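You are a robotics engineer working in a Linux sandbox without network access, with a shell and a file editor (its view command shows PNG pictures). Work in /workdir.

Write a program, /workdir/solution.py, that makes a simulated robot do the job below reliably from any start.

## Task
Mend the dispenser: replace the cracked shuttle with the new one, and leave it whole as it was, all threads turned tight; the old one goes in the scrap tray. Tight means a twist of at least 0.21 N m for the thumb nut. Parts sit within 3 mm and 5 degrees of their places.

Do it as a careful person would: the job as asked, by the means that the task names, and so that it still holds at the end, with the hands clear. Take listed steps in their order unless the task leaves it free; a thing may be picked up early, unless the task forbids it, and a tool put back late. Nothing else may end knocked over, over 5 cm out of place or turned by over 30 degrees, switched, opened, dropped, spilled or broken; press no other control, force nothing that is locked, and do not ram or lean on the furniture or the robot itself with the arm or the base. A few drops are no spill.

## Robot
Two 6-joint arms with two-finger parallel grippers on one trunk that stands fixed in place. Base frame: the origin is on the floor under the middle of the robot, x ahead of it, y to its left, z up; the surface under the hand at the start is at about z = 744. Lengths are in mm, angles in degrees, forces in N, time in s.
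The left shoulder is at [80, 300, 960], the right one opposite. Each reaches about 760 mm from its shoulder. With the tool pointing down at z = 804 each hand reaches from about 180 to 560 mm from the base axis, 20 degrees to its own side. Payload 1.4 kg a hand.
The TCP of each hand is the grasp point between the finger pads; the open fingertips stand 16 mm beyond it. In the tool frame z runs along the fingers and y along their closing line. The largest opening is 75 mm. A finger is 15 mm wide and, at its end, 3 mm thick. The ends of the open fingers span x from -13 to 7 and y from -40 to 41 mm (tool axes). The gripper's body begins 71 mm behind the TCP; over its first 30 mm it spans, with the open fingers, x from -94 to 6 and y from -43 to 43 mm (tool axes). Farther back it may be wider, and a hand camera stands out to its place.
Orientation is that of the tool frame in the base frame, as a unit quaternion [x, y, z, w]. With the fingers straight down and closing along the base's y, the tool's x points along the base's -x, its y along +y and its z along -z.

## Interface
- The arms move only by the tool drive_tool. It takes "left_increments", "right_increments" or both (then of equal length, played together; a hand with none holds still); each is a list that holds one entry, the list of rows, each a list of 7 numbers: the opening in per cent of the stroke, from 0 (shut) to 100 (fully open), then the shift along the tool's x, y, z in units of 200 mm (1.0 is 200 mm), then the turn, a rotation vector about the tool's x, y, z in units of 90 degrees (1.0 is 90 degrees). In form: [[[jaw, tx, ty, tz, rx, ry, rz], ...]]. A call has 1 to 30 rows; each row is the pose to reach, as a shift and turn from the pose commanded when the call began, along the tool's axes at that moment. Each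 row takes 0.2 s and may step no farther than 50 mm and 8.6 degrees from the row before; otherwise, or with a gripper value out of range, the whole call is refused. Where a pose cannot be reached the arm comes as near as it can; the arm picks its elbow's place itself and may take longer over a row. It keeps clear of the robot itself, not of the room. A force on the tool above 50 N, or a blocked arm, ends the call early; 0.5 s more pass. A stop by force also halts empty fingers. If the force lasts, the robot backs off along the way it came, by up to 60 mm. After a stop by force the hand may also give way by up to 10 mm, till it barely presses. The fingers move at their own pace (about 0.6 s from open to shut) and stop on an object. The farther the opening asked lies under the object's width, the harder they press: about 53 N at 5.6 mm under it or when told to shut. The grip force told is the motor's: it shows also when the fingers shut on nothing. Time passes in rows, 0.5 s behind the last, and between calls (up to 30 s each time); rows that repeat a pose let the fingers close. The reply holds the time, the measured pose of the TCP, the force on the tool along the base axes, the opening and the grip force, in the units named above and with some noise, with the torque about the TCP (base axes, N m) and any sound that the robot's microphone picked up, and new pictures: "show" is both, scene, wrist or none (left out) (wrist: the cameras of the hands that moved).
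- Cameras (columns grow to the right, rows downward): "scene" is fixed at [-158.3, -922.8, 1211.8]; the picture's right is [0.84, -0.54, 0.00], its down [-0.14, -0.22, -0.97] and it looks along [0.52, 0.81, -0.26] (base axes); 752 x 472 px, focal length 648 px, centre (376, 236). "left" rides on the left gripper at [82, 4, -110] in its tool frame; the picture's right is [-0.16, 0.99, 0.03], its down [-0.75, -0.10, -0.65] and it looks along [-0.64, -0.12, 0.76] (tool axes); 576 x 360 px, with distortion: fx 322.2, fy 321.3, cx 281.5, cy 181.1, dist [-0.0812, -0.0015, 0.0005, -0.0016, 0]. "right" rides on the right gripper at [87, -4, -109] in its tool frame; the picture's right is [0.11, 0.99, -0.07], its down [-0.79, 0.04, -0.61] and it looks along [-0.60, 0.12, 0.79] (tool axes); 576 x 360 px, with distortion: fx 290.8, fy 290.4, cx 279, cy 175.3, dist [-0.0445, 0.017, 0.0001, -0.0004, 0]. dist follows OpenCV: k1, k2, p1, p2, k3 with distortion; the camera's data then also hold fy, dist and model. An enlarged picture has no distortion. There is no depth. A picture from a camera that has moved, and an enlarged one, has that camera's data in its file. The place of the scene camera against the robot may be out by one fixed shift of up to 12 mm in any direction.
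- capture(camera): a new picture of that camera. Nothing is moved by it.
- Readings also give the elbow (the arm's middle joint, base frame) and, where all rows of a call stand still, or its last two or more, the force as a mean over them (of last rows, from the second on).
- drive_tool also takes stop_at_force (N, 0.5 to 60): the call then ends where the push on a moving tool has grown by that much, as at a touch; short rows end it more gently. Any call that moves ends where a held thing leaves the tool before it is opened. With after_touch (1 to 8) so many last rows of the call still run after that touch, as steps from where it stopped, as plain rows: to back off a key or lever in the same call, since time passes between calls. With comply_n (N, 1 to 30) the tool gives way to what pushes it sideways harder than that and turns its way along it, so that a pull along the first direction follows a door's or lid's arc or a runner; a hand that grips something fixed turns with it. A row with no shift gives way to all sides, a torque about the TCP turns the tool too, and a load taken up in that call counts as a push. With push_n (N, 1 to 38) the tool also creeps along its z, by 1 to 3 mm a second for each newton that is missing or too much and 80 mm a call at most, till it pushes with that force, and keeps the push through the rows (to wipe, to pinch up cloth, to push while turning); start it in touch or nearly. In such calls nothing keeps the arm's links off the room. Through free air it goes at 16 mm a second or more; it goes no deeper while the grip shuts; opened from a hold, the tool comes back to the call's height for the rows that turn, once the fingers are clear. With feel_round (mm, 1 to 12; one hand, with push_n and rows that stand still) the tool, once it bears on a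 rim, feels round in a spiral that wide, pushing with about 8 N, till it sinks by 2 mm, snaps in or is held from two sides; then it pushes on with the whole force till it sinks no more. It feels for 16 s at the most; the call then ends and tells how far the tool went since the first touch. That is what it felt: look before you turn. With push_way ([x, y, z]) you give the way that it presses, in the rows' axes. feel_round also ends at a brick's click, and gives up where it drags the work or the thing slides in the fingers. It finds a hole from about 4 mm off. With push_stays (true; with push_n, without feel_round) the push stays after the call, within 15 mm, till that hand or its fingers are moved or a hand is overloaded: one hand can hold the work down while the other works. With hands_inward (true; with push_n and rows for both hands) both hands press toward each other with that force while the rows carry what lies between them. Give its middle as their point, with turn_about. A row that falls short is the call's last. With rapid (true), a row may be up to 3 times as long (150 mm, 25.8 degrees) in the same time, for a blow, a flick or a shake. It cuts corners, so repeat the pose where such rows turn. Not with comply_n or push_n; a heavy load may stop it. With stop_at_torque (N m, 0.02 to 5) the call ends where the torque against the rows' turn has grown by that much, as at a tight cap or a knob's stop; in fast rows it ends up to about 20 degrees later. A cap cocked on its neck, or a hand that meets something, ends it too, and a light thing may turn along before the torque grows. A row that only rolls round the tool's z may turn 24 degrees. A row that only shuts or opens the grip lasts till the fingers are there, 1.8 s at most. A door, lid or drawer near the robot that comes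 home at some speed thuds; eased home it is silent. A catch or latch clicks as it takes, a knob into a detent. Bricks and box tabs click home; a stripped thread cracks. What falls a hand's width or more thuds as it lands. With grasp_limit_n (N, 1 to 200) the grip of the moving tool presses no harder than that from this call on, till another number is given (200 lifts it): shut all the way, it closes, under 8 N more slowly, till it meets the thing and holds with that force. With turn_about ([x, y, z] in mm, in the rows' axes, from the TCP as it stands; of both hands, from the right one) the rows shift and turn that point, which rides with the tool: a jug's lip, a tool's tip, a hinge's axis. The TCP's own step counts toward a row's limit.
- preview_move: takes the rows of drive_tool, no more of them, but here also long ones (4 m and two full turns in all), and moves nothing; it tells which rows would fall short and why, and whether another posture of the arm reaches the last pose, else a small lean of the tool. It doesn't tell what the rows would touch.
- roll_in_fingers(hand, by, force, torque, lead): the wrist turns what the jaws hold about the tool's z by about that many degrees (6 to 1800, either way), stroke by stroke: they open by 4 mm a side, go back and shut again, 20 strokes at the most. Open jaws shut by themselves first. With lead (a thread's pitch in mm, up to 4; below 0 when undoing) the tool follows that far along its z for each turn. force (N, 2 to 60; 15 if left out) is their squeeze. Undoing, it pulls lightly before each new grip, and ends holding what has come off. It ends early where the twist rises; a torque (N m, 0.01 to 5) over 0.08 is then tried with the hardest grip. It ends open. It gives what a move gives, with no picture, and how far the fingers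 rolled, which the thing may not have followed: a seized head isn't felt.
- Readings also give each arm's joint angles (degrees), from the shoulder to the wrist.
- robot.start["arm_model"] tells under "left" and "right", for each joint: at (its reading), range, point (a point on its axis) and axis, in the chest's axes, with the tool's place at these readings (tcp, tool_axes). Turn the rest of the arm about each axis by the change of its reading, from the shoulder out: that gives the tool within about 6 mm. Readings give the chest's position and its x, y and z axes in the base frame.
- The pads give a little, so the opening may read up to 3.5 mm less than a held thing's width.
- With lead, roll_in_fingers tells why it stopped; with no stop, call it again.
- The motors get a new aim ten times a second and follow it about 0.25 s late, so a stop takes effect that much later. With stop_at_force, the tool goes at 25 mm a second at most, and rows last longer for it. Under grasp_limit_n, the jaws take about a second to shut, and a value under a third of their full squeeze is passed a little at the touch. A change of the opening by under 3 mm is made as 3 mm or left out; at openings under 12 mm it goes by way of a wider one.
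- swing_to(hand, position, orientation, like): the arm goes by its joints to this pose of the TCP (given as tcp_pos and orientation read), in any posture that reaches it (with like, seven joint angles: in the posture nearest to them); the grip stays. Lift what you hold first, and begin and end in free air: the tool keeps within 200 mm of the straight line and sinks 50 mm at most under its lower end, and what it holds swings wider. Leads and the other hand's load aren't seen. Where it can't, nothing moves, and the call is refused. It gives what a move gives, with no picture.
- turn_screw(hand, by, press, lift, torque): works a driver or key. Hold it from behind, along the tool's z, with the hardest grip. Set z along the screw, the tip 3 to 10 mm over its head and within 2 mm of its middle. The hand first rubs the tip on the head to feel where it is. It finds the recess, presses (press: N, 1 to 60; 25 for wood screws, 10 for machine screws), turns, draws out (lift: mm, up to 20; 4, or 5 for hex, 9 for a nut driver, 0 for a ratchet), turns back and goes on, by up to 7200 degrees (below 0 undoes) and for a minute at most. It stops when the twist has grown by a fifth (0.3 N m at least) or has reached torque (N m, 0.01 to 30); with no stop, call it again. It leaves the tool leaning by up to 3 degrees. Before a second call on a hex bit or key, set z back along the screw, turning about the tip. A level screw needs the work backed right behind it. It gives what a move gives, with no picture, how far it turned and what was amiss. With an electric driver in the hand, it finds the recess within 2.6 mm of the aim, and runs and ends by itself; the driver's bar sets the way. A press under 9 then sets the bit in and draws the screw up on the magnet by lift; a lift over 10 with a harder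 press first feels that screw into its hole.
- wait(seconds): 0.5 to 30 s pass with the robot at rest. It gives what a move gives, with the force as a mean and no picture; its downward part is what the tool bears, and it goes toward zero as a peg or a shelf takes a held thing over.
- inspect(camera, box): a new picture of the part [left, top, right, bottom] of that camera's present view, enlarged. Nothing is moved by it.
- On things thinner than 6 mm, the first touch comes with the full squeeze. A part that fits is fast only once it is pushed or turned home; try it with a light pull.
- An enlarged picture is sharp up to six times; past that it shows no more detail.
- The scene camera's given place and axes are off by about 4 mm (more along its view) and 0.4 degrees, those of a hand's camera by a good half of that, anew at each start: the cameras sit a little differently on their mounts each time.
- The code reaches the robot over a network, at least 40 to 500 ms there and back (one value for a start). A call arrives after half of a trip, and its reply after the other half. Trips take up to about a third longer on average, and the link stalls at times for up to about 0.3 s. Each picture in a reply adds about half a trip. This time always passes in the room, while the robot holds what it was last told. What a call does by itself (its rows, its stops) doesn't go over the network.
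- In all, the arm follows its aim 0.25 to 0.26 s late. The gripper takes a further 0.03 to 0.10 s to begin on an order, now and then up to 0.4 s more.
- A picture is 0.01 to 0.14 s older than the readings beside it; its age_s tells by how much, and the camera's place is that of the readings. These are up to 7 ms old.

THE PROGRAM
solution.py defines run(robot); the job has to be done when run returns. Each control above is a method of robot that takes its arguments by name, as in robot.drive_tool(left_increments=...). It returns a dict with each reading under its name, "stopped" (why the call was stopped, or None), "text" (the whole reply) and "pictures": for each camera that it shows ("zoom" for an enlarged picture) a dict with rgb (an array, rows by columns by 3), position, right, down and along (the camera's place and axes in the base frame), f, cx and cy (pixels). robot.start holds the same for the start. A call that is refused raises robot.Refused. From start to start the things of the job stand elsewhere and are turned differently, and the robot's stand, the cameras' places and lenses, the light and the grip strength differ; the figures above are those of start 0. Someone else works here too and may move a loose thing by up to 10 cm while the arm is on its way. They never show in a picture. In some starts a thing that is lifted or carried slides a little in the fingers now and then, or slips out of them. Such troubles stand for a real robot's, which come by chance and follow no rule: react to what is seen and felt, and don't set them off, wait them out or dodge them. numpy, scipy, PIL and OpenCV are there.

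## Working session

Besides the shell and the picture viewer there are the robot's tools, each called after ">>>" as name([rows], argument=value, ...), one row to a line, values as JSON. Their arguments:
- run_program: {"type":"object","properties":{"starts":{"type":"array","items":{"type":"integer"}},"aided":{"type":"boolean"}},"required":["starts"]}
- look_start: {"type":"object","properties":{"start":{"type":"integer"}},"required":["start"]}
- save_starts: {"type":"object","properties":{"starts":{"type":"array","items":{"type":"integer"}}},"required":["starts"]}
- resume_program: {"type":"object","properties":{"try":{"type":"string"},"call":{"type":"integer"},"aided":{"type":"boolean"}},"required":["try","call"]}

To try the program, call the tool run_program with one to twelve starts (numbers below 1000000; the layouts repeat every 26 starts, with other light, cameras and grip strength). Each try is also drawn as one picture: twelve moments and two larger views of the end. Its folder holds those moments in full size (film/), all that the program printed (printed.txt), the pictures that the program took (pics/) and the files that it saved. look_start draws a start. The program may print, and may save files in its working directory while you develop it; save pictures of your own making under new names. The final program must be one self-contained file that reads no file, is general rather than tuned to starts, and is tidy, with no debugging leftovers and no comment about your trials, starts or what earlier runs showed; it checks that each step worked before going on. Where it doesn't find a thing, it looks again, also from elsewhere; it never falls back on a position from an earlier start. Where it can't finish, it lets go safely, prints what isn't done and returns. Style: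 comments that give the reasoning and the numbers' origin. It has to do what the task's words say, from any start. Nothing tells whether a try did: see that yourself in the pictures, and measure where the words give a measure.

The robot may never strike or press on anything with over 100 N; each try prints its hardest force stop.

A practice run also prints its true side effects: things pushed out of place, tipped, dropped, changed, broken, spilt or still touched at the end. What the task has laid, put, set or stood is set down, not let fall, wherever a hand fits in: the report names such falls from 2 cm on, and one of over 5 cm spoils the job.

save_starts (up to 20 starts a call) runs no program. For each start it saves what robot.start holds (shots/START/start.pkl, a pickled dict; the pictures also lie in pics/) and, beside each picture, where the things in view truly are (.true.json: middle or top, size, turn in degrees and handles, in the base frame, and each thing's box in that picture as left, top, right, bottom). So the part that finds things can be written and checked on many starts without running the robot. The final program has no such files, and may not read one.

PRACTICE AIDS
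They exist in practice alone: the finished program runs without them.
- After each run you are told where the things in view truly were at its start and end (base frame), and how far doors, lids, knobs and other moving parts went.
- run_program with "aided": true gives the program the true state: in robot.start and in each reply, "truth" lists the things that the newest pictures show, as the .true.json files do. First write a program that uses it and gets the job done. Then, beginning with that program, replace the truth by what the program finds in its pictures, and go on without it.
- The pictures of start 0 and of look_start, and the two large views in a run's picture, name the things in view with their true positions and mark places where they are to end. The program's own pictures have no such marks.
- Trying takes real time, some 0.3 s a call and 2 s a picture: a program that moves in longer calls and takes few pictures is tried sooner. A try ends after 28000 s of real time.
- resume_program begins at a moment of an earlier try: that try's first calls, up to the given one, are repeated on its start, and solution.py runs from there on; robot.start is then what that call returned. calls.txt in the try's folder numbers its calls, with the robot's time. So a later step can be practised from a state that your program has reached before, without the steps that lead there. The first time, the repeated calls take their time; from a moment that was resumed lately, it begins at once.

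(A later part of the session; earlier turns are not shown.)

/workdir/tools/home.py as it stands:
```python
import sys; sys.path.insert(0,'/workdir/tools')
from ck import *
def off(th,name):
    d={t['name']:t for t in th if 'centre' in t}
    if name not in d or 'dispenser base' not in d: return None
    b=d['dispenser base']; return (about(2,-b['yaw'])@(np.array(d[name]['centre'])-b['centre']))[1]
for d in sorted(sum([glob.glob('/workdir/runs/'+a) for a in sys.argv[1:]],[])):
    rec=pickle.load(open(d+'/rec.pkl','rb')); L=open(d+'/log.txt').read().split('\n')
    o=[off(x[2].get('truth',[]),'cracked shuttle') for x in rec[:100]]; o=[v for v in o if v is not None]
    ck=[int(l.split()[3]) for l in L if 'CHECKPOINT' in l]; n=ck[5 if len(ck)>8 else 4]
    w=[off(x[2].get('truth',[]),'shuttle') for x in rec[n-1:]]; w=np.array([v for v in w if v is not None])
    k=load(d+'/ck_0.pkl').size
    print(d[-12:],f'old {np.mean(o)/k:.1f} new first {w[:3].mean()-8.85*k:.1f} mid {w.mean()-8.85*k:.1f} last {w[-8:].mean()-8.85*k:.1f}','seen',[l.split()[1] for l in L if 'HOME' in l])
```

>>> run_program(starts=[217], aided=true)

```text
start 217: the program ran to its end; ended at 923 s after 445 calls; force stops 0; side effects: none; picture: runs/036_start217/film.png
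truly, at the start (base frame, mm): dispenser base middle [461.0, 255.0, 830.0], turned -4.0 degrees; shuttle middle [582.0, 75.0, 764.0], turned -7.0 degrees; guide plate middle [462.0, 260.0, 819.0], turned -4.0 degrees; pink hopper cone middle [462.0, 260.0, 828.0], turned -4.0 degrees; hopper tube middle [462.0, 260.0, 857.0], turned -4.0 degrees; top plate middle [462.0, 260.0, 901.0], turned -4.0 degrees; thumb nut middle [413.0, 264.0, 906.0], turned -4.0 degrees; thumb nut middle [510.0, 256.0, 906.0], turned -4.0 degrees; cracked shuttle middle [462.0, 263.0, 813.0], turned -4.0 degrees; scrap tray top [425.0, 19.0, 753.0], turned -104.0 degrees; folded pink t-shirt middle [469.0, -579.0, 779.0], turned -88.0 degrees; folded pink t-shirt middle [473.0, -587.0, 759.0], turned -90.0 degrees; scrap tray middle [425.0, 19.0, 763.0], turned -104.0 degrees
truly, at the end (base frame, mm): dispenser base middle [453.0, 258.0, 830.0], turned -8.0 degrees; shuttle middle [454.0, 267.0, 813.0], turned -8.0 degrees; guide plate middle [454.0, 264.0, 819.0], turned -8.0 degrees; pink hopper cone middle [455.0, 264.0, 828.0], turned -8.0 degrees; hopper tube middle [454.0, 264.0, 857.0], turned -8.0 degrees; top plate middle [454.0, 264.0, 901.0], turned -7.0 degrees; thumb nut middle [405.0, 271.0, 906.0], turned 65.0 degrees; thumb nut middle [502.0, 257.0, 906.0], turned -24.0 degrees; cracked shuttle middle [433.0, 29.0, 768.0], turned -104.0 degrees; scrap tray top [425.0, 19.0, 753.0], turned -104.0 degrees; folded pink t-shirt middle [469.0, -579.0, 779.0], turned -88.0 degrees; folded pink t-shirt middle [473.0, -587.0, 759.0], turned -90.0 degrees
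Done; size 0.975 real 1517
```

```bash
cd /workdir; grep -n "STAND\|STOOD\|TROUBLE\|HOME\|NUTHAND\|CHECKPOINT" runs/036_start217/log.txt | cut -c1-140; python3 tools/home.py '036*'; grep -n -A22 "STAND" runs/036_start217/log.txt | head -24 | cut -c1-150
```

```text
91:    CHECKPOINT 0 call 38 real 73.94
95:    STAND 0.86 left -15
116:    STOOD [ 1.81 -1.22  0.    0.    0.   -1.33]
117:    CHECKPOINT 1 call 51 real 124.82
119:    NUTHAND left 25 -82.12 77.88
217:    CHECKPOINT 2 call 95 real 296.16
219:    NUTHAND left 25 -85.26 69.74
311:    CHECKPOINT 3 call 136 real 475.52
426:    CHECKPOINT 4 call 188 real 666.66
563:    HOME -0.84
564:    CHECKPOINT 5 call 248 real 912.18
566:    NUTHAND left 25 -82.12 77.88
643:    CHECKPOINT 6 call 284 real 1053.81
645:    NUTHAND left 25 -85.42 74.58
716:    CHECKPOINT 7 call 318 real 1195.96
718:    STAND 0.82 left 14.3
739:    STOOD [-0.73 -1.09  0.    0.    0.    0.98]
740:    CHECKPOINT 8 call 331 real 1224.42
742:    NUTHAND left 25 -83.76 76.24
743:    NUTHAND left 25 -83.82 76.18
952:    CHECKPOINT 9 call 444 real 1516.19
036_start217 old 8.4 new first 0.9 mid 0.4 last 0.4 seen ['-0.84']
95:    STAND 0.86 left -15
96-    path 4 1.0 [ 28.22 262.    25.98 377.91] 0.76 0
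97-    #39 drive L 15r rapid=True t80.2 p[452.9,262.8,943.5] F[0.7,-0.4,2.1] M[0.03,0.12,0.05] w64.7 g0.0 
98-    #40 cap left
99-    look left 0.93 res [-0.1  -0.02  0.56  0.31  0.21  0.08] moved [0.67 0.08]
100-    #41 drive L 1r rapid=True t81.3 p[452.6,262.3,936.8] F[-0.4,-0.3,0.7] M[0.01,0.06,0.06] w64.7 g0.1 
101-    #42 drive L 8r rapid=True t83.4 p[453.9,261.8,911.8] F[-0.6,0.4,-0.1] M[-0.02,0.05,0.01] w64.7 g0.1 
102-      glide miss [ 0.18  0.05 -1.1   0.02 -0.09 -0.11]
103-    #43 cap left
104-    look left 0.88 res [ 1.14  0.53 -0.15  0.22  0.22  0.03] moved [1.19 0.03]
105-    #44 drive L 6r rapid=True t85.4 p[452.3,261.7,907.5] F[-1.1,1.2,-0.4] M[0.03,0.01,0.01] w64.7 g0.2 
106-      glide miss [ 0.65 -0.41  0.85 -0.02 -0.21  0.04]
107-    #45 drive L 1r rapid=True t86.9 p[452.1,261.2,907.4] F[-1.25,0.12,-0.01] M[0.02,-0.08,-0.02] w50.1 g51.2 
108-    #46 drive L 7r rapid=True t88.9 p[452.7,260.7,908.5] F[-2.8,0.7,-7.1] M[0.03,-0.16,0.04] w50.1 g50.8 
109-    #47 drive L 7r rapid=True t90.8 p[451.0,264.8,909.1] F[-1.3,0.3,-6.0] M[-0.04,-0.01,0.15] w50.1 g51.1 
110-      glide miss [ 1.3  -0.82 -1.1   0.29 -0.03 -1.2 ]
111-    #48 drive L 8r rapid=True t93.0 p[450.5,265.0,908.0] F[0.8,0.5,1.8] M[-0.03,0.11,0.02] w50.1 g50.4 
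112-    #49 drive L 2r rapid=True t94.2 p[450.4,265.0,908.0] F[1.1,0.2,0.0] M[-0.04,-0.02,0.06] w65.0 g0.2 
113-    #50 drive L 3r rapid=True t95.3 p[448.5,265.1,936.3] F[-0.1,-0.3,-1.5] M[-0.03,-0.08,0.0] w65.0 g0.0 
114-    #51 cap left
115-    look left 0.93 res [ 0.78  0.45 -0.22  0.26  0.    0.  ] moved [1.14 0.  ]
116-    STOOD [ 1.81 -1.22  0.    0.    0.   -1.33]
117-    CHECKPOINT 1 call 51 real 124.82
--
```

>>> run_program(starts=[220,223,205,184,174,176,180,161,162,164,167,169], aided=true)

```text
start 220: the program ran to its end; ended at 924 s after 423 calls; force stops 0; side effects: none; picture: runs/037_start220/film.png
truly, at the start (base frame, mm): dispenser base middle [405.0, 291.0, 811.0], turned -101.0 degrees; shuttle middle [353.0, 110.0, 748.0], turned 133.0 degrees; guide plate middle [410.0, 290.0, 800.0], turned -101.0 degrees; pink hopper cone middle [410.0, 290.0, 809.0], turned -101.0 degrees; hopper tube middle [410.0, 290.0, 837.0], turned -101.0 degrees; top plate middle [410.0, 290.0, 880.0], turned -101.0 degrees; thumb nut middle [420.0, 336.0, 885.0], turned -101.0 degrees; thumb nut middle [401.0, 244.0, 885.0], turned -101.0 degrees; cracked shuttle middle [413.0, 289.0, 795.0], turned -101.0 degrees; scrap tray top [399.0, -139.0, 738.0], turned -106.0 degrees; scrap tray middle [399.0, -139.0, 750.0], turned -106.0 degrees; folded pink t-shirt middle [331.0, -562.0, 764.0], turned -91.0 degrees; folded pink t-shirt middle [335.0, -569.0, 744.0], turned -94.0 degrees; kit leaflet middle [657.0, -464.0, 872.0], turned 94.0 degrees; dispenser leaflet middle [676.0, 8.0, 872.0], turned -92.0 degrees
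truly, at the end (base frame, mm): dispenser base middle [412.0, 291.0, 811.0], turned -105.0 degrees; shuttle middle [420.0, 288.0, 795.0], turned -105.0 degrees; guide plate middle [417.0, 289.0, 800.0], turned -105.0 degrees; pink hopper cone middle [417.0, 289.0, 809.0], turned -104.0 degrees; hopper tube middle [417.0, 290.0, 837.0], turned -105.0 degrees; top plate middle [416.0, 290.0, 880.0], turned -104.0 degrees; thumb nut middle [429.0, 335.0, 885.0], turned -34.0 degrees; thumb nut middle [405.0, 244.0, 885.0], turned -35.0 degrees; cracked shuttle middle [403.0, -130.0, 752.0], turned -106.0 degrees; scrap tray top [399.0, -139.0, 738.0], turned -106.0 degrees; folded pink t-shirt middle [331.0, -562.0, 764.0], turned -91.0 degrees; folded pink t-shirt middle [335.0, -569.0, 744.0], turned -94.0 degrees; scrap tray middle [399.0, -139.0, 750.0], turned -106.0 degrees
Done; size 0.944 real 1621

start 223: the program ran to its end; ended at 1019 s after 438 calls; force stops 0; side effects: none; picture: runs/037_start223/film.png
truly, at the start (base frame, mm): dispenser base middle [405.0, 115.0, 826.0], turned -54.0 degrees; shuttle middle [506.0, -22.0, 762.0], turned -46.0 degrees; guide plate middle [409.0, 119.0, 815.0], turned -54.0 degrees; pink hopper cone middle [409.0, 119.0, 824.0], turned -54.0 degrees; hopper tube middle [409.0, 119.0, 852.0], turned -54.0 degrees; top plate middle [409.0, 119.0, 895.0], turned -54.0 degrees; thumb nut middle [381.0, 157.0, 900.0], turned -54.0 degrees; thumb nut middle [437.0, 80.0, 900.0], turned -54.0 degrees; cracked shuttle middle [411.0, 120.0, 810.0], turned -54.0 degrees; scrap tray top [649.0, -70.0, 752.0], turned -53.0 degrees; spinner leaflet middle [425.0, 547.0, 886.0], turned 135.0 degrees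; dispenser leaflet middle [732.0, 232.0, 886.0], turned -45.0 degrees; scrap tray middle [649.0, -70.0, 763.0], turned -53.0 degrees; price sign middle [536.0, 658.0, 779.0], turned 123.0 degrees
truly, at the end (base frame, mm): dispenser base middle [399.0, 117.0, 826.0], turned -51.0 degrees; shuttle middle [406.0, 122.0, 810.0], turned -50.0 degrees; guide plate middle [404.0, 120.0, 815.0], turned -50.0 degrees; pink hopper cone middle [403.0, 120.0, 824.0], turned -49.0 degrees; hopper tube middle [403.0, 121.0, 852.0], turned -51.0 degrees; top plate middle [403.0, 120.0, 895.0], turned -52.0 degrees; thumb nut middle [373.0, 157.0, 900.0], turned 8.0 degrees; thumb nut middle [433.0, 84.0, 900.0], turned -23.0 degrees; cracked shuttle middle [658.0, -82.0, 766.0], turned -54.0 degrees; scrap tray top [649.0, -70.0, 752.0], turned -53.0 degrees; spinner leaflet middle [425.0, 547.0, 886.0], turned 135.0 degrees
Done; size 0.952 real 2130

start 205: the program ran to its end; ended at 98 s after 42 calls; force stops 0; side effects: none; picture: runs/037_start205/film.png
truly, at the start (base frame, mm): dispenser base middle [470.0, 229.0, 823.0], turned -90.0 degrees; shuttle middle [409.0, -14.0, 760.0], turned 108.0 degrees; guide plate middle [475.0, 229.0, 812.0], turned -90.0 degrees; pink hopper cone middle [475.0, 229.0, 821.0], turned -90.0 degrees; hopper tube middle [475.0, 229.0, 849.0], turned -90.0 degrees; top plate middle [475.0, 229.0, 891.0], turned -90.0 degrees; thumb nut middle [475.0, 276.0, 896.0], turned -90.0 degrees; thumb nut middle [476.0, 182.0, 896.0], turned -90.0 degrees; cracked shuttle middle [478.0, 229.0, 807.0], turned -90.0 degrees; scrap tray top [460.0, -132.0, 750.0], turned -97.0 degrees; scrap tray middle [460.0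, -132.0, 760.0], turned -97.0 degrees; folded pink t-shirt middle [424.0, -621.0, 776.0], turned -90.0 degrees; folded pink t-shirt middle [428.0, -628.0, 756.0], turned -93.0 degrees; spinner leaflet middle [772.0, 394.0, 884.0], turned 89.0 degrees; kit leaflet middle [746.0, -544.0, 884.0], turned 75.0 degrees; dispenser leaflet middle [759.0, -46.0, 884.0], turned -91.0 degrees
truly, at the end (base frame, mm): dispenser base middle [470.0, 229.0, 823.0], turned -90.0 degrees; shuttle middle [409.0, -14.0, 760.0], turned 108.0 degrees; guide plate middle [475.0, 229.0, 812.0], turned -90.0 degrees; pink hopper cone middle [475.0, 229.0, 821.0], turned -90.0 degrees; hopper tube middle [475.0, 229.0, 849.0], turned -90.0 degrees; top plate middle [475.0, 229.0, 891.0], turned -90.0 degrees; thumb nut middle [475.0, 276.0, 896.0], turned -90.0 degrees; thumb nut middle [476.0, 182.0, 896.0], turned -90.0 degrees; cracked shuttle middle [478.0, 229.0, 807.0], turned -90.0 degrees; scrap tray top [460.0, -132.0, 750.0], turned -97.0 degrees; folded pink t-shirt middle [424.0, -621.0, 776.0], turned -90.0 degrees; folded pink t-shirt middle [428.0, -628.0, 756.0], turned -93.0 degrees; scrap tray middle [460.0, -132.0, 760.0], turned -97.0 degrees
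Trouble in making room for the hands: neither arm can turn the dispenser.
Trouble in making room for the hands: neither arm can turn the dispenser.
Trouble in making room for the hands: neither arm can turn the dispenser.
Trouble in making room for the hands: neither arm can turn the dispenser.
Trouble in making room for the hands: neither arm can turn the dispenser.
Trouble in making room for the hands: neither arm can turn the dispenser.
Trouble in making room for the hands: neither arm can turn the dispenser.
Trouble in making room for the hands: neither arm can turn the dispenser.
Trouble in making room for the hands: neither arm can turn the dispenser.
Trouble in making room for the hands: neither arm can turn the dispenser.
Not done making room for the hands

start 184: the program ran to its end; ended at 1064 s after 468 calls; force stops 0; side effects: none; picture: runs/037_start184/film.png
truly, at the start (base frame, mm): dispenser base middle [535.0, 145.0, 823.0], turned -127.0 degrees; shuttle middle [527.0, -105.0, 761.0], turned -94.0 degrees; guide plate middle [539.0, 142.0, 812.0], turned -127.0 degrees; pink hopper cone middle [539.0, 142.0, 821.0], turned -127.0 degrees; hopper tube middle [539.0, 142.0, 848.0], turned -127.0 degrees; top plate middle [539.0, 142.0, 890.0], turned -127.0 degrees; thumb nut middle [567.0, 179.0, 895.0], turned -127.0 degrees; thumb nut middle [511.0, 106.0, 895.0], turned -127.0 degrees; cracked shuttle middle [541.0, 141.0, 807.0], turned -127.0 degrees; scrap tray top [512.0, -236.0, 751.0], turned -87.0 degrees; scrap tray middle [512.0, -236.0, 762.0], turned -87.0 degrees; folded pink t-shirt middle [473.0, -671.0, 777.0], turned -88.0 degrees; spinner leaflet middle [779.0, 358.0, 870.0], turned 91.0 degrees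; folded pink t-shirt middle [477.0, -678.0, 757.0], turned -90.0 degrees; dispenser leaflet middle [776.0, -73.0, 870.0], turned -81.0 degrees; kit leaflet middle [773.0, -516.0, 870.0], turned 110.0 degrees
truly, at the end (base frame, mm): dispenser base middle [534.0, 145.0, 823.0], turned -128.0 degrees; shuttle middle [540.0, 140.0, 807.0], turned -128.0 degrees; guide plate middle [538.0, 142.0, 812.0], turned -128.0 degrees; pink hopper cone middle [538.0, 142.0, 821.0], turned -127.0 degrees; hopper tube middle [538.0, 142.0, 848.0], turned -128.0 degrees; top plate middle [539.0, 142.0, 890.0], turned -128.0 degrees; thumb nut middle [566.0, 179.0, 895.0], turned -44.0 degrees; thumb nut middle [509.0, 106.0, 895.0], turned -152.0 degrees; cracked shuttle middle [513.0, -238.0, 765.0], turned -87.0 degrees; scrap tray top [512.0, -236.0, 751.0], turned -87.0 degrees; scrap tray middle [512.0, -236.0, 762.0], turned -87.0 degrees; folded pink t-shirt middle [473.0, -671.0, 777.0], turned -88.0 degrees
Done; size 0.928 real 2101

start 174: the program ran to its end; ended at 1313 s after 517 calls; force stops 0; side effects: none; picture: runs/037_start174/film.png
truly, at the start (base frame, mm): dispenser base middle [529.0, 231.0, 820.0], turned -165.0 degrees; shuttle middle [567.0, 72.0, 757.0], turned 130.0 degrees; guide plate middle [530.0, 226.0, 809.0], turned -165.0 degrees; pink hopper cone middle [530.0, 226.0, 818.0], turned -165.0 degrees; hopper tube middle [530.0, 226.0, 846.0], turned -165.0 degrees; top plate middle [530.0, 226.0, 887.0], turned -165.0 degrees; thumb nut middle [575.0, 238.0, 893.0], turned -165.0 degrees; thumb nut middle [485.0, 214.0, 893.0], turned -165.0 degrees; cracked shuttle middle [531.0, 223.0, 804.0], turned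 -165.0 degrees; scrap tray top [516.0, -92.0, 748.0], turned -127.0 degrees; scrap tray middle [516.0, -92.0, 759.0], turned -127.0 degrees; folded pink t-shirt middle [503.0, -608.0, 773.0], turned -86.0 degrees; folded pink t-shirt middle [508.0, -615.0, 753.0], turned -89.0 degrees
truly, at the end (base frame, mm): dispenser base middle [528.0, 232.0, 820.0], turned -164.0 degrees; shuttle middle [530.0, 225.0, 804.0], turned -165.0 degrees; guide plate middle [530.0, 226.0, 809.0], turned -164.0 degrees; pink hopper cone middle [530.0, 226.0, 818.0], turned -165.0 degrees; hopper tube middle [531.0, 226.0, 846.0], turned -163.0 degrees; top plate middle [531.0, 226.0, 887.0], turned -164.0 degrees; thumb nut middle [575.0, 240.0, 893.0], turned -149.0 degrees; thumb nut middle [485.0, 214.0, 893.0], turned -54.0 degrees; cracked shuttle middle [524.0, -93.0, 762.0], turned -130.0 degrees; folded pink t-shirt middle [503.0, -608.0, 773.0], turned -86.0 degrees; folded pink t-shirt middle [508.0, -615.0, 753.0], turned -89.0 degrees
Done; size 0.926 real 2627

start 176: the program ran to its end; ended at 926 s after 455 calls; force stops 0; side effects: none; picture: runs/037_start176/film.png
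truly, at the start (base frame, mm): dispenser base middle [530.0, 122.0, 818.0], turned -93.0 degrees; shuttle middle [487.0, -36.0, 753.0], turned 77.0 degrees; guide plate middle [535.0, 122.0, 807.0], turned -93.0 degrees; pink hopper cone middle [535.0, 122.0, 817.0], turned -93.0 degrees; hopper tube middle [535.0, 122.0, 845.0], turned -93.0 degrees; top plate middle [535.0, 122.0, 889.0], turned -93.0 degrees; thumb nut middle [537.0, 171.0, 895.0], turned -93.0 degrees; thumb nut middle [533.0, 73.0, 895.0], turned -93.0 degrees; cracked shuttle middle [538.0, 122.0, 802.0], turned -93.0 degrees; scrap tray top [476.0, -214.0, 742.0], turned -98.0 degrees; scrap tray middle [476.0, -214.0, 753.0], turned -98.0 degrees; folded pink t-shirt middle [424.0, -636.0, 768.0], turned -91.0 degrees; folded pink t-shirt middle [428.0, -643.0, 748.0], turned -94.0 degrees; spinner leaflet middle [789.0, 373.0, 877.0], turned 88.0 degrees; dispenser leaflet middle [769.0, -66.0, 877.0], turned -92.0 degrees; kit leaflet middle [776.0, -509.0, 877.0], turned 87.0 degrees
truly, at the end (base frame, mm): dispenser base middle [524.0, 121.0, 818.0], turned -91.0 degrees; shuttle middle [533.0, 121.0, 802.0], turned -91.0 degrees; guide plate middle [530.0, 121.0, 807.0], turned -91.0 degrees; pink hopper cone middle [530.0, 121.0, 816.0], turned -91.0 degrees; hopper tube middle [530.0, 122.0, 845.0], turned -90.0 degrees; top plate middle [530.0, 121.0, 889.0], turned -91.0 degrees; thumb nut middle [530.0, 170.0, 895.0], turned -13.0 degrees; thumb nut middle [529.0, 72.0, 895.0], turned -159.0 degrees; cracked shuttle middle [473.0, -215.0, 757.0], turned -99.0 degrees; scrap tray top [476.0, -214.0, 742.0], turned -98.0 degrees; folded pink t-shirt middle [424.0, -636.0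, 768.0], turned -91.0 degrees; scrap tray middle [476.0, -214.0, 753.0], turned -98.0 degrees; folded pink t-shirt middle [428.0, -643.0, 748.0], turned -94.0 degrees
Done; size 0.977 real 1789

start 180: the program ran to its end; ended at 1035 s after 475 calls; force stops 0; side effects: none; picture: runs/037_start180/film.png
truly, at the start (base frame, mm): dispenser base middle [522.0, 117.0, 812.0], turned -136.0 degrees; shuttle middle [403.0, -13.0, 747.0], turned 160.0 degrees; guide plate middle [526.0, 113.0, 801.0], turned -136.0 degrees; pink hopper cone middle [526.0, 113.0, 811.0], turned -136.0 degrees; hopper tube middle [526.0, 113.0, 839.0], turned -136.0 degrees; top plate middle [526.0, 113.0, 883.0], turned -136.0 degrees; thumb nut middle [561.0, 147.0, 889.0], turned -136.0 degrees; thumb nut middle [490.0, 79.0, 889.0], turned -136.0 degrees; cracked shuttle middle [528.0, 111.0, 796.0], turned -136.0 degrees; scrap tray top [319.0, -152.0, 736.0], turned -142.0 degrees; scrap tray middle [319.0, -152.0, 748.0], turned -142.0 degrees; dispenser leaflet middle [619.0, -247.0, 871.0], turned -139.0 degrees; kit leaflet middle [276.0, -573.0, 871.0], turned 15.0 degrees
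truly, at the end (base frame, mm): dispenser base middle [518.0, 118.0, 812.0], turned -134.0 degrees; shuttle middle [524.0, 111.0, 796.0], turned -134.0 degrees; guide plate middle [522.0, 113.0, 801.0], turned -134.0 degrees; pink hopper cone middle [522.0, 113.0, 811.0], turned -134.0 degrees; hopper tube middle [522.0, 114.0, 839.0], turned -134.0 degrees; top plate middle [522.0, 114.0, 883.0], turned -134.0 degrees; thumb nut middle [555.0, 149.0, 889.0], turned -109.0 degrees; thumb nut middle [487.0, 79.0, 889.0], turned -15.0 degrees; cracked shuttle middle [325.0, -150.0, 751.0], turned -141.0 degrees; scrap tray top [319.0, -152.0, 736.0], turned -142.0 degrees; kit leaflet middle [276.0, -573.0, 871.0], turned 15.0 degrees; scrap tray middle [319.0, -152.0, 748.0], turned -142.0 degrees; dispenser leaflet middle [619.0, -247.0, 871.0], turned -139.0 degrees
Done; size 0.972 real 2187

start 161: the program ran to its end; ended at 1045 s after 493 calls; force stops 0; side effects: none; picture: runs/037_start161/film.png
truly, at the start (base frame, mm): dispenser base middle [486.0, 252.0, 826.0], turned -143.0 degrees; shuttle middle [437.0, -6.0, 764.0], turned 146.0 degrees; guide plate middle [489.0, 248.0, 815.0], turned -143.0 degrees; pink hopper cone middle [489.0, 248.0, 824.0], turned -143.0 degrees; hopper tube middle [489.0, 248.0, 852.0], turned -143.0 degrees; top plate middle [489.0, 248.0, 894.0], turned -143.0 degrees; thumb nut middle [526.0, 276.0, 899.0], turned -143.0 degrees; thumb nut middle [451.0, 220.0, 899.0], turned -143.0 degrees; cracked shuttle middle [490.0, 245.0, 810.0], turned -143.0 degrees; scrap tray top [540.0, -163.0, 754.0], turned -73.0 degrees; scrap tray middle [540.0, -163.0, 765.0], turned -73.0 degrees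; folded pink t-shirt middle [534.0, -556.0, 780.0], turned -83.0 degrees; folded pink t-shirt middle [539.0, -563.0, 760.0], turned -85.0 degrees; spinner leaflet middle [744.0, 496.0, 883.0], turned 96.0 degrees
truly, at the end (base frame, mm): dispenser base middle [486.0, 244.0, 826.0], turned -143.0 degrees; shuttle middle [491.0, 238.0, 810.0], turned -144.0 degrees; guide plate middle [489.0, 240.0, 815.0], turned -143.0 degrees; pink hopper cone middle [489.0, 239.0, 824.0], turned -143.0 degrees; hopper tube middle [489.0, 239.0, 852.0], turned -143.0 degrees; top plate middle [490.0, 240.0, 893.0], turned -143.0 degrees; thumb nut middle [526.0, 268.0, 899.0], turned -9.0 degrees; thumb nut middle [452.0, 212.0, 899.0], turned -14.0 degrees; cracked shuttle middle [547.0, -159.0, 768.0], turned -85.0 degrees; scrap tray top [540.0, -163.0, 754.0], turned -73.0 degrees; folded pink t-shirt middle [534.0, -556.0, 780.0], turned -83.0 degrees; folded pink t-shirt middle [539.0, -563.0, 760.0], turned -85.0 degrees; scrap tray middle [540.0, -163.0, 765.0], turned -73.0 degrees
Trouble in scrapping the cracked shuttle: the hand can't get into the scrap tray.
Trouble in fitting the new shuttle: the new shuttle lies otherwise than it seemed.
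Done; size 0.927 real 1756

start 162: the program ran to its end; ended at 1136 s after 479 calls; force stops 0; side effects: none; picture: runs/037_start162/film.png
truly, at the start (base frame, mm): dispenser base middle [536.0, 95.0, 812.0], turned -64.0 degrees; shuttle middle [355.0, 50.0, 748.0], turned -162.0 degrees; guide plate middle [541.0, 97.0, 801.0], turned -64.0 degrees; pink hopper cone middle [541.0, 97.0, 810.0], turned -64.0 degrees; hopper tube middle [541.0, 97.0, 839.0], turned -64.0 degrees; top plate middle [541.0, 97.0, 882.0], turned -64.0 degrees; thumb nut middle [519.0, 140.0, 887.0], turned -64.0 degrees; thumb nut middle [562.0, 54.0, 887.0], turned -64.0 degrees; cracked shuttle middle [543.0, 98.0, 796.0], turned -64.0 degrees; scrap tray top [476.0, -212.0, 737.0], turned -99.0 degrees; scrap tray middle [476.0, -212.0, 748.0], turned -99.0 degrees
truly, at the end (base frame, mm): dispenser base middle [525.0, 95.0, 812.0], turned -66.0 degrees; shuttle middle [533.0, 98.0, 796.0], turned -66.0 degrees; guide plate middle [530.0, 97.0, 801.0], turned -66.0 degrees; pink hopper cone middle [530.0, 97.0, 810.0], turned -66.0 degrees; hopper tube middle [530.0, 97.0, 839.0], turned -66.0 degrees; top plate middle [530.0, 97.0, 882.0], turned -66.0 degrees; thumb nut middle [511.0, 141.0, 887.0], turned -4.0 degrees; thumb nut middle [550.0, 53.0, 887.0], turned -24.0 degrees; cracked shuttle middle [478.0, -198.0, 751.0], turned -100.0 degrees; scrap tray top [476.0, -212.0, 737.0], turned -99.0 degrees; scrap tray middle [476.0, -212.0, 748.0], turned -99.0 degrees; folded pink t-shirt middle [486.0, -633.0, 763.0], turned -84.0 degrees; folded pink t-shirt middle [491.0, -640.0, 743.0], turned -87.0 degrees
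Done; size 0.961 real 2156

start 164: the program ran to its end; ended at 950 s after 430 calls; force stops 0; side effects: none; picture: runs/037_start164/film.png
truly, at the start (base frame, mm): dispenser base middle [453.0, 181.0, 827.0], turned -63.0 degrees; shuttle middle [396.0, 0.0, 757.0], turned -149.0 degrees; guide plate middle [458.0, 184.0, 815.0], turned -63.0 degrees; pink hopper cone middle [458.0, 184.0, 825.0], turned -63.0 degrees; hopper tube middle [458.0, 184.0, 856.0], turned -63.0 degrees; top plate middle [458.0, 184.0, 903.0], turned -63.0 degrees; thumb nut middle [434.0, 231.0, 909.0], turned -63.0 degrees; thumb nut middle [482.0, 138.0, 909.0], turned -63.0 degrees; cracked shuttle middle [461.0, 186.0, 809.0], turned -63.0 degrees; scrap tray top [406.0, -152.0, 745.0], turned -108.0 degrees; scrap tray middle [406.0, -152.0, 756.0], turned -108.0 degrees; kit leaflet middle [616.0, -521.0, 877.0], turned 70.0 degrees; spinner leaflet middle [736.0, 403.0, 877.0], turned 85.0 degrees; dispenser leaflet middle [692.0, -35.0, 877.0], turned -95.0 degrees
truly, at the end (base frame, mm): dispenser base middle [449.0, 181.0, 827.0], turned -63.0 degrees; shuttle middle [457.0, 186.0, 809.0], turned -64.0 degrees; guide plate middle [455.0, 184.0, 815.0], turned -63.0 degrees; pink hopper cone middle [455.0, 184.0, 825.0], turned -62.0 degrees; hopper tube middle [454.0, 185.0, 856.0], turned -63.0 degrees; top plate middle [454.0, 184.0, 903.0], turned -63.0 degrees; thumb nut middle [430.0, 230.0, 909.0], turned -40.0 degrees; thumb nut middle [478.0, 138.0, 909.0], turned 26.0 degrees; cracked shuttle middle [405.0, -166.0, 761.0], turned -108.0 degrees; scrap tray top [406.0, -152.0, 745.0], turned -108.0 degrees; folded pink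 t-shirt middle [319.0, -586.0, 771.0], turned -94.0 degrees; folded pink t-shirt middle [322.0, -593.0, 751.0], turned -97.0 degrees; scrap tray middle [406.0, -152.0, 756.0], turned -108.0 degrees
Done; size 1.041 real 1853

start 167: the program ran to its end; ended at 941 s after 389 calls; force stops 0; side effects: none; picture: runs/037_start167/film.png
truly, at the start (base frame, mm): dispenser base middle [513.0, 182.0, 830.0], turned -110.0 degrees; shuttle middle [567.0, 0.0, 760.0], turned 33.0 degrees; guide plate middle [518.0, 180.0, 818.0], turned -110.0 degrees; pink hopper cone middle [518.0, 180.0, 828.0], turned -110.0 degrees; hopper tube middle [518.0, 180.0, 859.0], turned -110.0 degrees; top plate middle [518.0, 180.0, 906.0], turned -110.0 degrees; thumb nut middle [536.0, 230.0, 912.0], turned -110.0 degrees; thumb nut middle [501.0, 131.0, 912.0], turned -110.0 degrees; cracked shuttle middle [521.0, 179.0, 812.0], turned -110.0 degrees; scrap tray top [491.0, -174.0, 748.0], turned -93.0 degrees; scrap tray middle [491.0, -174.0, 759.0], turned -93.0 degrees; folded pink t-shirt middle [411.0, -600.0, 774.0], turned -94.0 degrees; folded pink t-shirt middle [414.0, -608.0, 754.0], turned -97.0 degrees; kit leaflet middle [778.0, -495.0, 867.0], turned 84.0 degrees; dispenser leaflet middle [764.0, -45.0, 867.0], turned -89.0 degrees
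truly, at the end (base frame, mm): dispenser base middle [510.0, 181.0, 830.0], turned -109.0 degrees; shuttle middle [518.0, 179.0, 812.0], turned -110.0 degrees; guide plate middle [516.0, 179.0, 818.0], turned -109.0 degrees; pink hopper cone middle [516.0, 179.0, 828.0], turned -109.0 degrees; hopper tube middle [516.0, 178.0, 859.0], turned -109.0 degrees; top plate middle [516.0, 178.0, 906.0], turned -109.0 degrees; thumb nut middle [529.0, -558.0, 752.0], turned -29.0 degrees; thumb nut middle [505.0, 155.0, 912.0], turned 76.0 degrees; cracked shuttle middle [491.0, -165.0, 764.0], turned -95.0 degrees; scrap tray top [491.0, -174.0, 748.0], turned -93.0 degrees; folded pink t-shirt middle [410.0, -601.0, 774.0], turned -95.0 degrees; folded pink t-shirt middle [413.0, -609.0, 754.0], turned -97.0 degrees; scrap tray middle [491.0, -174.0, 759.0], turned -93.0 degrees
Trouble in putting back the first nut: the fingers shut to 17 mm, which isn't the thumb nut.
Trouble in putting back the first nut: the thumb nut has slipped out of the fingers.
Trouble in putting back the first nut: the thumb nut lies otherwise than it seemed.
Trouble in putting back the first nut: the thumb nut isn't where it was.
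Trouble in putting back the first nut: the thumb nut isn't where it was.
Trouble in putting back the first nut: the thumb nut lies otherwise than it seemed.
Trouble in putting back the first nut: the thumb nut isn't where it was.
Trouble in putting back the first nut: the thumb nut isn't where it was.
Trouble in putting back the first nut: the thumb nut isn't where it was.
Trouble in putting back the first nut: the thumb nut isn't where it was.
Not done putting back the first nut

start 169: the program ran to its end; ended at 1073 s after 480 calls; force stops 0; side effects: none; picture: runs/037_start169/film.png
truly, at the start (base frame, mm): dispenser base middle [465.0, 57.0, 833.0], turned -35.0 degrees; shuttle middle [626.0, -78.0, 765.0], turned 130.0 degrees; guide plate middle [468.0, 61.0, 821.0], turned -35.0 degrees; pink hopper cone middle [468.0, 61.0, 831.0], turned -35.0 degrees; hopper tube middle [468.0, 61.0, 861.0], turned -35.0 degrees; top plate middle [468.0, 61.0, 906.0], turned -35.0 degrees; thumb nut middle [426.0, 90.0, 912.0], turned -35.0 degrees; thumb nut middle [509.0, 33.0, 912.0], turned -35.0 degrees; cracked shuttle middle [469.0, 64.0, 816.0], turned -35.0 degrees; scrap tray top [712.0, -135.0, 754.0], turned -41.0 degrees; spinner leaflet middle [532.0, 503.0, 888.0], turned 130.0 degrees; scrap tray middle [712.0, -135.0, 764.0], turned -41.0 degrees; dispenser leaflet middle [812.0, 163.0, 888.0], turned -50.0 degrees
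truly, at the end (base frame, mm): dispenser base middle [464.0, 57.0, 833.0], turned -35.0 degrees; shuttle middle [469.0, 65.0, 816.0], turned -34.0 degrees; guide plate middle [467.0, 62.0, 821.0], turned -35.0 degrees; pink hopper cone middle [466.0, 62.0, 831.0], turned -35.0 degrees; hopper tube middle [466.0, 62.0, 861.0], turned -35.0 degrees; top plate middle [466.0, 62.0, 906.0], turned -35.0 degrees; thumb nut middle [426.0, 91.0, 912.0], turned 12.0 degrees; thumb nut middle [509.0, 33.0, 912.0], turned -52.0 degrees; cracked shuttle middle [715.0, -136.0, 769.0], turned -54.0 degrees; scrap tray top [712.0, -135.0, 754.0], turned -41.0 degrees; spinner leaflet middle [532.0, 503.0, 888.0], turned 130.0 degrees
Done; size 1.011 real 2010
```

```bash
cd /workdir; python3 tools/home.py '037_start1*' '037_start22*' 2>&1 | cut -c1-100; grep -n "STEP 6" runs/037_start167/log.txt; awk '/STEP 6/{f=1} f{print NR": "$0}' runs/037_start167/log.txt | head -75 | cut -c1-165
```

```text
037_start161 old 8.7 new first -0.4 mid 0.0 last -0.4 seen ['1.69']
037_start162 old 8.2 new first 0.0 mid 0.1 last 0.0 seen ['2.72']
037_start164 old 8.8 new first 0.2 mid 0.2 last 0.2 seen ['-0.48']
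037_start167 old 8.5 new first 103.9 mid -4.3 last -1.0 seen ['-1.41']
037_start169 old 8.1 new first 0.5 mid 0.5 last 0.5 seen ['1.34']
037_start174 old 8.4 new first -0.9 mid -1.7 last -1.2 seen ['-1.12']
037_start176 old 8.5 new first -0.6 mid 0.3 last 0.4 seen ['-0.96']
037_start180 old 8.7 new first 1.3 mid 0.5 last 0.6 seen ['0.04']
037_start184 old 8.0 new first -1.2 mid -0.5 last -0.4 seen ['0.2']
037_start220 old 8.3 new first 0.1 mid 0.2 last 0.2 seen ['0.22']
037_start223 old 8.4 new first 0.8 mid 0.3 last 0.2 seen ['0.31']
653:    STEP 6 putting back the first nut
653:     STEP 6 putting back the first nut
654:     NUTHAND left 33 -78.85 56.15
655:     path 4 0.83 [ 16.22 273.62  19.27 584.66] 0.63 0
656:     #298 drive L 13r rapid=True t789.4 p[524.3,202.1,952.6] F[-11.1,5.2,-4.5] M[-0.06,-0.04,-0.08] w39.0 g0.0 
657:     #299 cap left
658:     look left 0.92 res [ 1.35  0.28 -0.47 -0.14  0.69  0.  ] moved [6.12 0.21]
659:     refine thumb nut 0.95 [-0.14 -0.11  0.06 -0.11 -0.05  0.  ]
660:     #300 drive L 1r rapid=True t791.2 p[529.8,200.7,950.6] F[1.5,-1.2,2.8] M[0.0,0.09,-0.05] w39.0 g0.0 
661:     #301 drive L 7r rapid=True t793.6 p[530.0,200.8,932.2] F[-9.0,3.4,-1.7] M[0.06,-0.02,-0.02] w39.2 g0.2 
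662:       glide miss [ -7.11   1.52 -10.13   0.42   2.05   0.13]
663:     #302 drive L 6r rapid=True t795.7 p[523.3,203.4,920.6] F[-0.9,0.2,-0.7] M[0.01,0.01,-0.01] w39.2 g0.3 
664:       glide miss [-0.52 -1.24  1.79 -0.22  0.09 -0.28]
665:     #303 cap left
666:     look left 0.84 res [ 0.59 -0.64 -1.49  0.01 -0.18  0.23] moved [1.13 0.23]
667:     refine thumb nut 0.58 [ 6.42 12.32 -0.07 -0.19  0.05  0.  ]
668:     #304 drive L 7r rapid=True t798.7 p[515.4,196.4,918.6] F[10.3,-4.1,1.2] M[0.01,0.09,-0.05] w39.2 g0.1 
669:       glide miss [-4.41  0.97  1.89  0.5   0.82 -0.36]
670:     #305 drive L 1r rapid=True t800.0 p[521.5,192.5,920.4] F[-0.13,0.08,-0.09] M[0.1,-0.06,-0.02] w16.8 g58.9 
671:     TROUBLE putting back the first nut the fingers shut to 17 mm, which isn't the thumb nut
672:     #306 drive L 2r rapid=True t801.5 p[522.5,192.8,920.2] F[0.3,0.4,0.3] M[-0.02,-0.03,0.0] w39.8 g0.0 
673:     #307 drive L 2r rapid=True t802.9 p[525.6,192.2,948.6] F[9.2,-3.9,3.7] M[0.07,0.03,0.03] w39.8 g0.1 
674:     NUTHAND left 33 -74.1 55.9
675:     path 4 0.97 [ 11.17 577.05  14.29 622.52] 0.57 0
676:     #308 drive L 15r rapid=True t807.0 p[512.1,207.3,953.2] F[0.7,0.4,2.3] M[0.07,0.09,0.04] w39.8 g0.0 
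677:     #309 cap left
678:     look left 0.87 res [ 1.3  -2.84 -0.03  0.47 -0.09  0.29] moved [2.51 0.29]
679:     refine thumb nut 0.6 [ 5.89 -4.84  0.02 -0.1  -0.01 -0.  ]
680:     #310 drive L 1r rapid=True t808.9 p[515.9,207.3,944.3] F[-2.3,0.1,-0.4] M[0.03,0.04,0.06] w39.8 g0.0 
681:     #311 drive L 7r rapid=True t811.2 p[518.9,207.7,923.5] F[-1.1,-0.1,-0.8] M[0.02,-0.04,0.02] w39.8 g0.0 
682:       glide miss [-1.72 -0.37  1.67  0.09  0.   -0.37]
683:     #312 cap left
684:     look left 0.86 res [ 1.94 -1.68 -0.8   0.12 -0.24 -0.04] moved [2.71 0.04]
685:     refine thumb nut 0.63 [ 7.21 -3.97  0.03  0.01 -0.05  0.  ]
686:     #313 drive L 7r rapid=True t814.3 p[521.6,206.1,921.2] F[-0.6,0.3,1.6] M[-0.05,0.02,-0.02] w39.9 g0.2 
687:       glide miss [ 3.02 -0.95  1.86 -0.16 -0.91 -0.38]
688:     #314 drive L 1r rapid=True t815.6 p[520.9,207.6,920.6] F[-1.56,0.82,0.25] M[0.04,0.09,0.01] w24.8 g59.5 
689:     #315 drive L 7r rapid=True t818.0 p[521.3,207.5,933.7] F[2.1,-0.7,-0.9] M[-0.05,-0.06,0.02] w24.8 g59.0 
690:       glide miss [-0.78  0.15  3.18 -0.11 -0.27 -0.3 ]
691:     #316 drive L 6r rapid=True t820.0 p[521.3,208.3,935.7] F[2.1,-0.7,0.8] M[0.04,0.04,0.0] w24.8 g59.0 
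692:       glide miss [-0.79 -0.67  1.15  0.05  0.09 -0.05]
693:     #317 drive L 9r rapid=True t822.8 p[529.5,238.9,935.8] F[-0.1,-0.1,-0.3] M[-0.01,0.02,-0.04] w24.8 g59.2 
694:       glide miss [-0.51  0.05  1.31  0.1   0.03 -0.24]
695:     #318 cap left
696:     #319 ins left
697:     look left 0.92 res [ 1.67 -1.28 -1.64 -0.   -0.04 -0.41] moved [1.77 0.41]
698:     refine thumb nut 0.55 [ 0.15 -0.6   2.04 -1.58 -0.37 -0.  ]
699:     #320 drive L 6r rapid=True t826.8 p[530.4,238.7,933.0] F[3.3,-0.3,1.0] M[0.03,0.05,0.01] w24.8 g58.5 
700:       glide miss [-1.35  0.05  2.04  0.09  0.28 -0.35]
701:     #321 drive L 6r rapid=True t828.9 p[529.1,238.1,935.0] F[0.5,0.2,-0.9] M[0.0,0.01,-0.02] w15.8 g59.6 
702:       glide miss [-0.11  0.65  0.14 -0.14 -0.17  0.39]
703:     #322 drive L 10r rapid=True t831.8 p[530.2,237.7,930.4] F[1.3,-0.5,0.9] M[0.02,0.03,0.02] w15.8 g58.7 
704:       glide miss [-1.09  1.07 -2.34  0.33  0.52  0.38]
705:     TROUBLE putting back the first nut the thumb nut has slipped out of the fingers
706:     #323 drive L 2r rapid=True t833.2 p[530.5,237.4,930.5] F[-1.1,0.2,0.8] M[-0.01,-0.02,-0.02] w39.8 g0.0 
707:     #324 drive L 2r rapid=True t834.6 p[530.1,237.0,949.5] F[-0.8,-1.8,-1.2] M[0.0,-0.06,0.01] w39.8 g0.0 
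708:     NUTHAND left 25 -69.1 50.9
709:     path 2 0.95 [ 21.85 659.4   30.5  517.28] 0.3 0
710:     #325 drive L 5r rapid=True t836.7 p[447.5,347.1,970.9] F[6.8,1.8,2.8] M[-0.04,-0.02,-0.03] w74.8 g0.1 
711:     #326 cap left
712:     path 2 1.0 [ 30.5  517.28  31.85 519.8 ] 0.24 0
713:     #327 drive L 4r rapid=True t839.2 p[413.3,255.3,994.8] F[7.3,0.1,2.6] M[-0.05,0.03,-0.07] w74.8 g0.1 
714:     #328 cap left
715:     path 2 1.0 [ 31.85 519.8   26.25 488.1 ] 0.32 0
716:     #329 drive L 5r rapid=True t841.8 p[426.2,126.2,972.4] F[-1.6,0.5,-2.0] M[-0.02,0.0,-0.03] w74.8 g0.1 
717:     #330 cap left
718:     note thumb nut 0.61 (array([456.41, 204.81, 901.99]), -7.696684281302901e-05)
719:     path 4 1.0 [ 26.25 488.1   27.7  412.18] 0.3 0
720:     #331 drive L 7r rapid=True t845.4 p[443.1,211.3,949.2] F[-4.5,-0.3,-2.3] M[0.01,0.01,0.02] w38.8 g0.0 
721:     #332 cap left
722:     note thumb nut 0.63 (array([437.35, 215.65, 811.28]), 2.3781489058045165e-07)
723:     TROUBLE putting back the first nut the thumb nut lies otherwise than it seemed
724:     NUTHAND left 25 -69.1 50.9
725:     path 2 1.0 [ 36.15 412.18  31.88 560.  ] 0.29 0
726:     #333 drive L 6r rapid=True t848.4 p[399.7,310.0,966.2] F[2.7,-0.9,-0.3] M[0.01,-0.01,0.06] w74.8 g0.2 
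727:     #334 cap left
```

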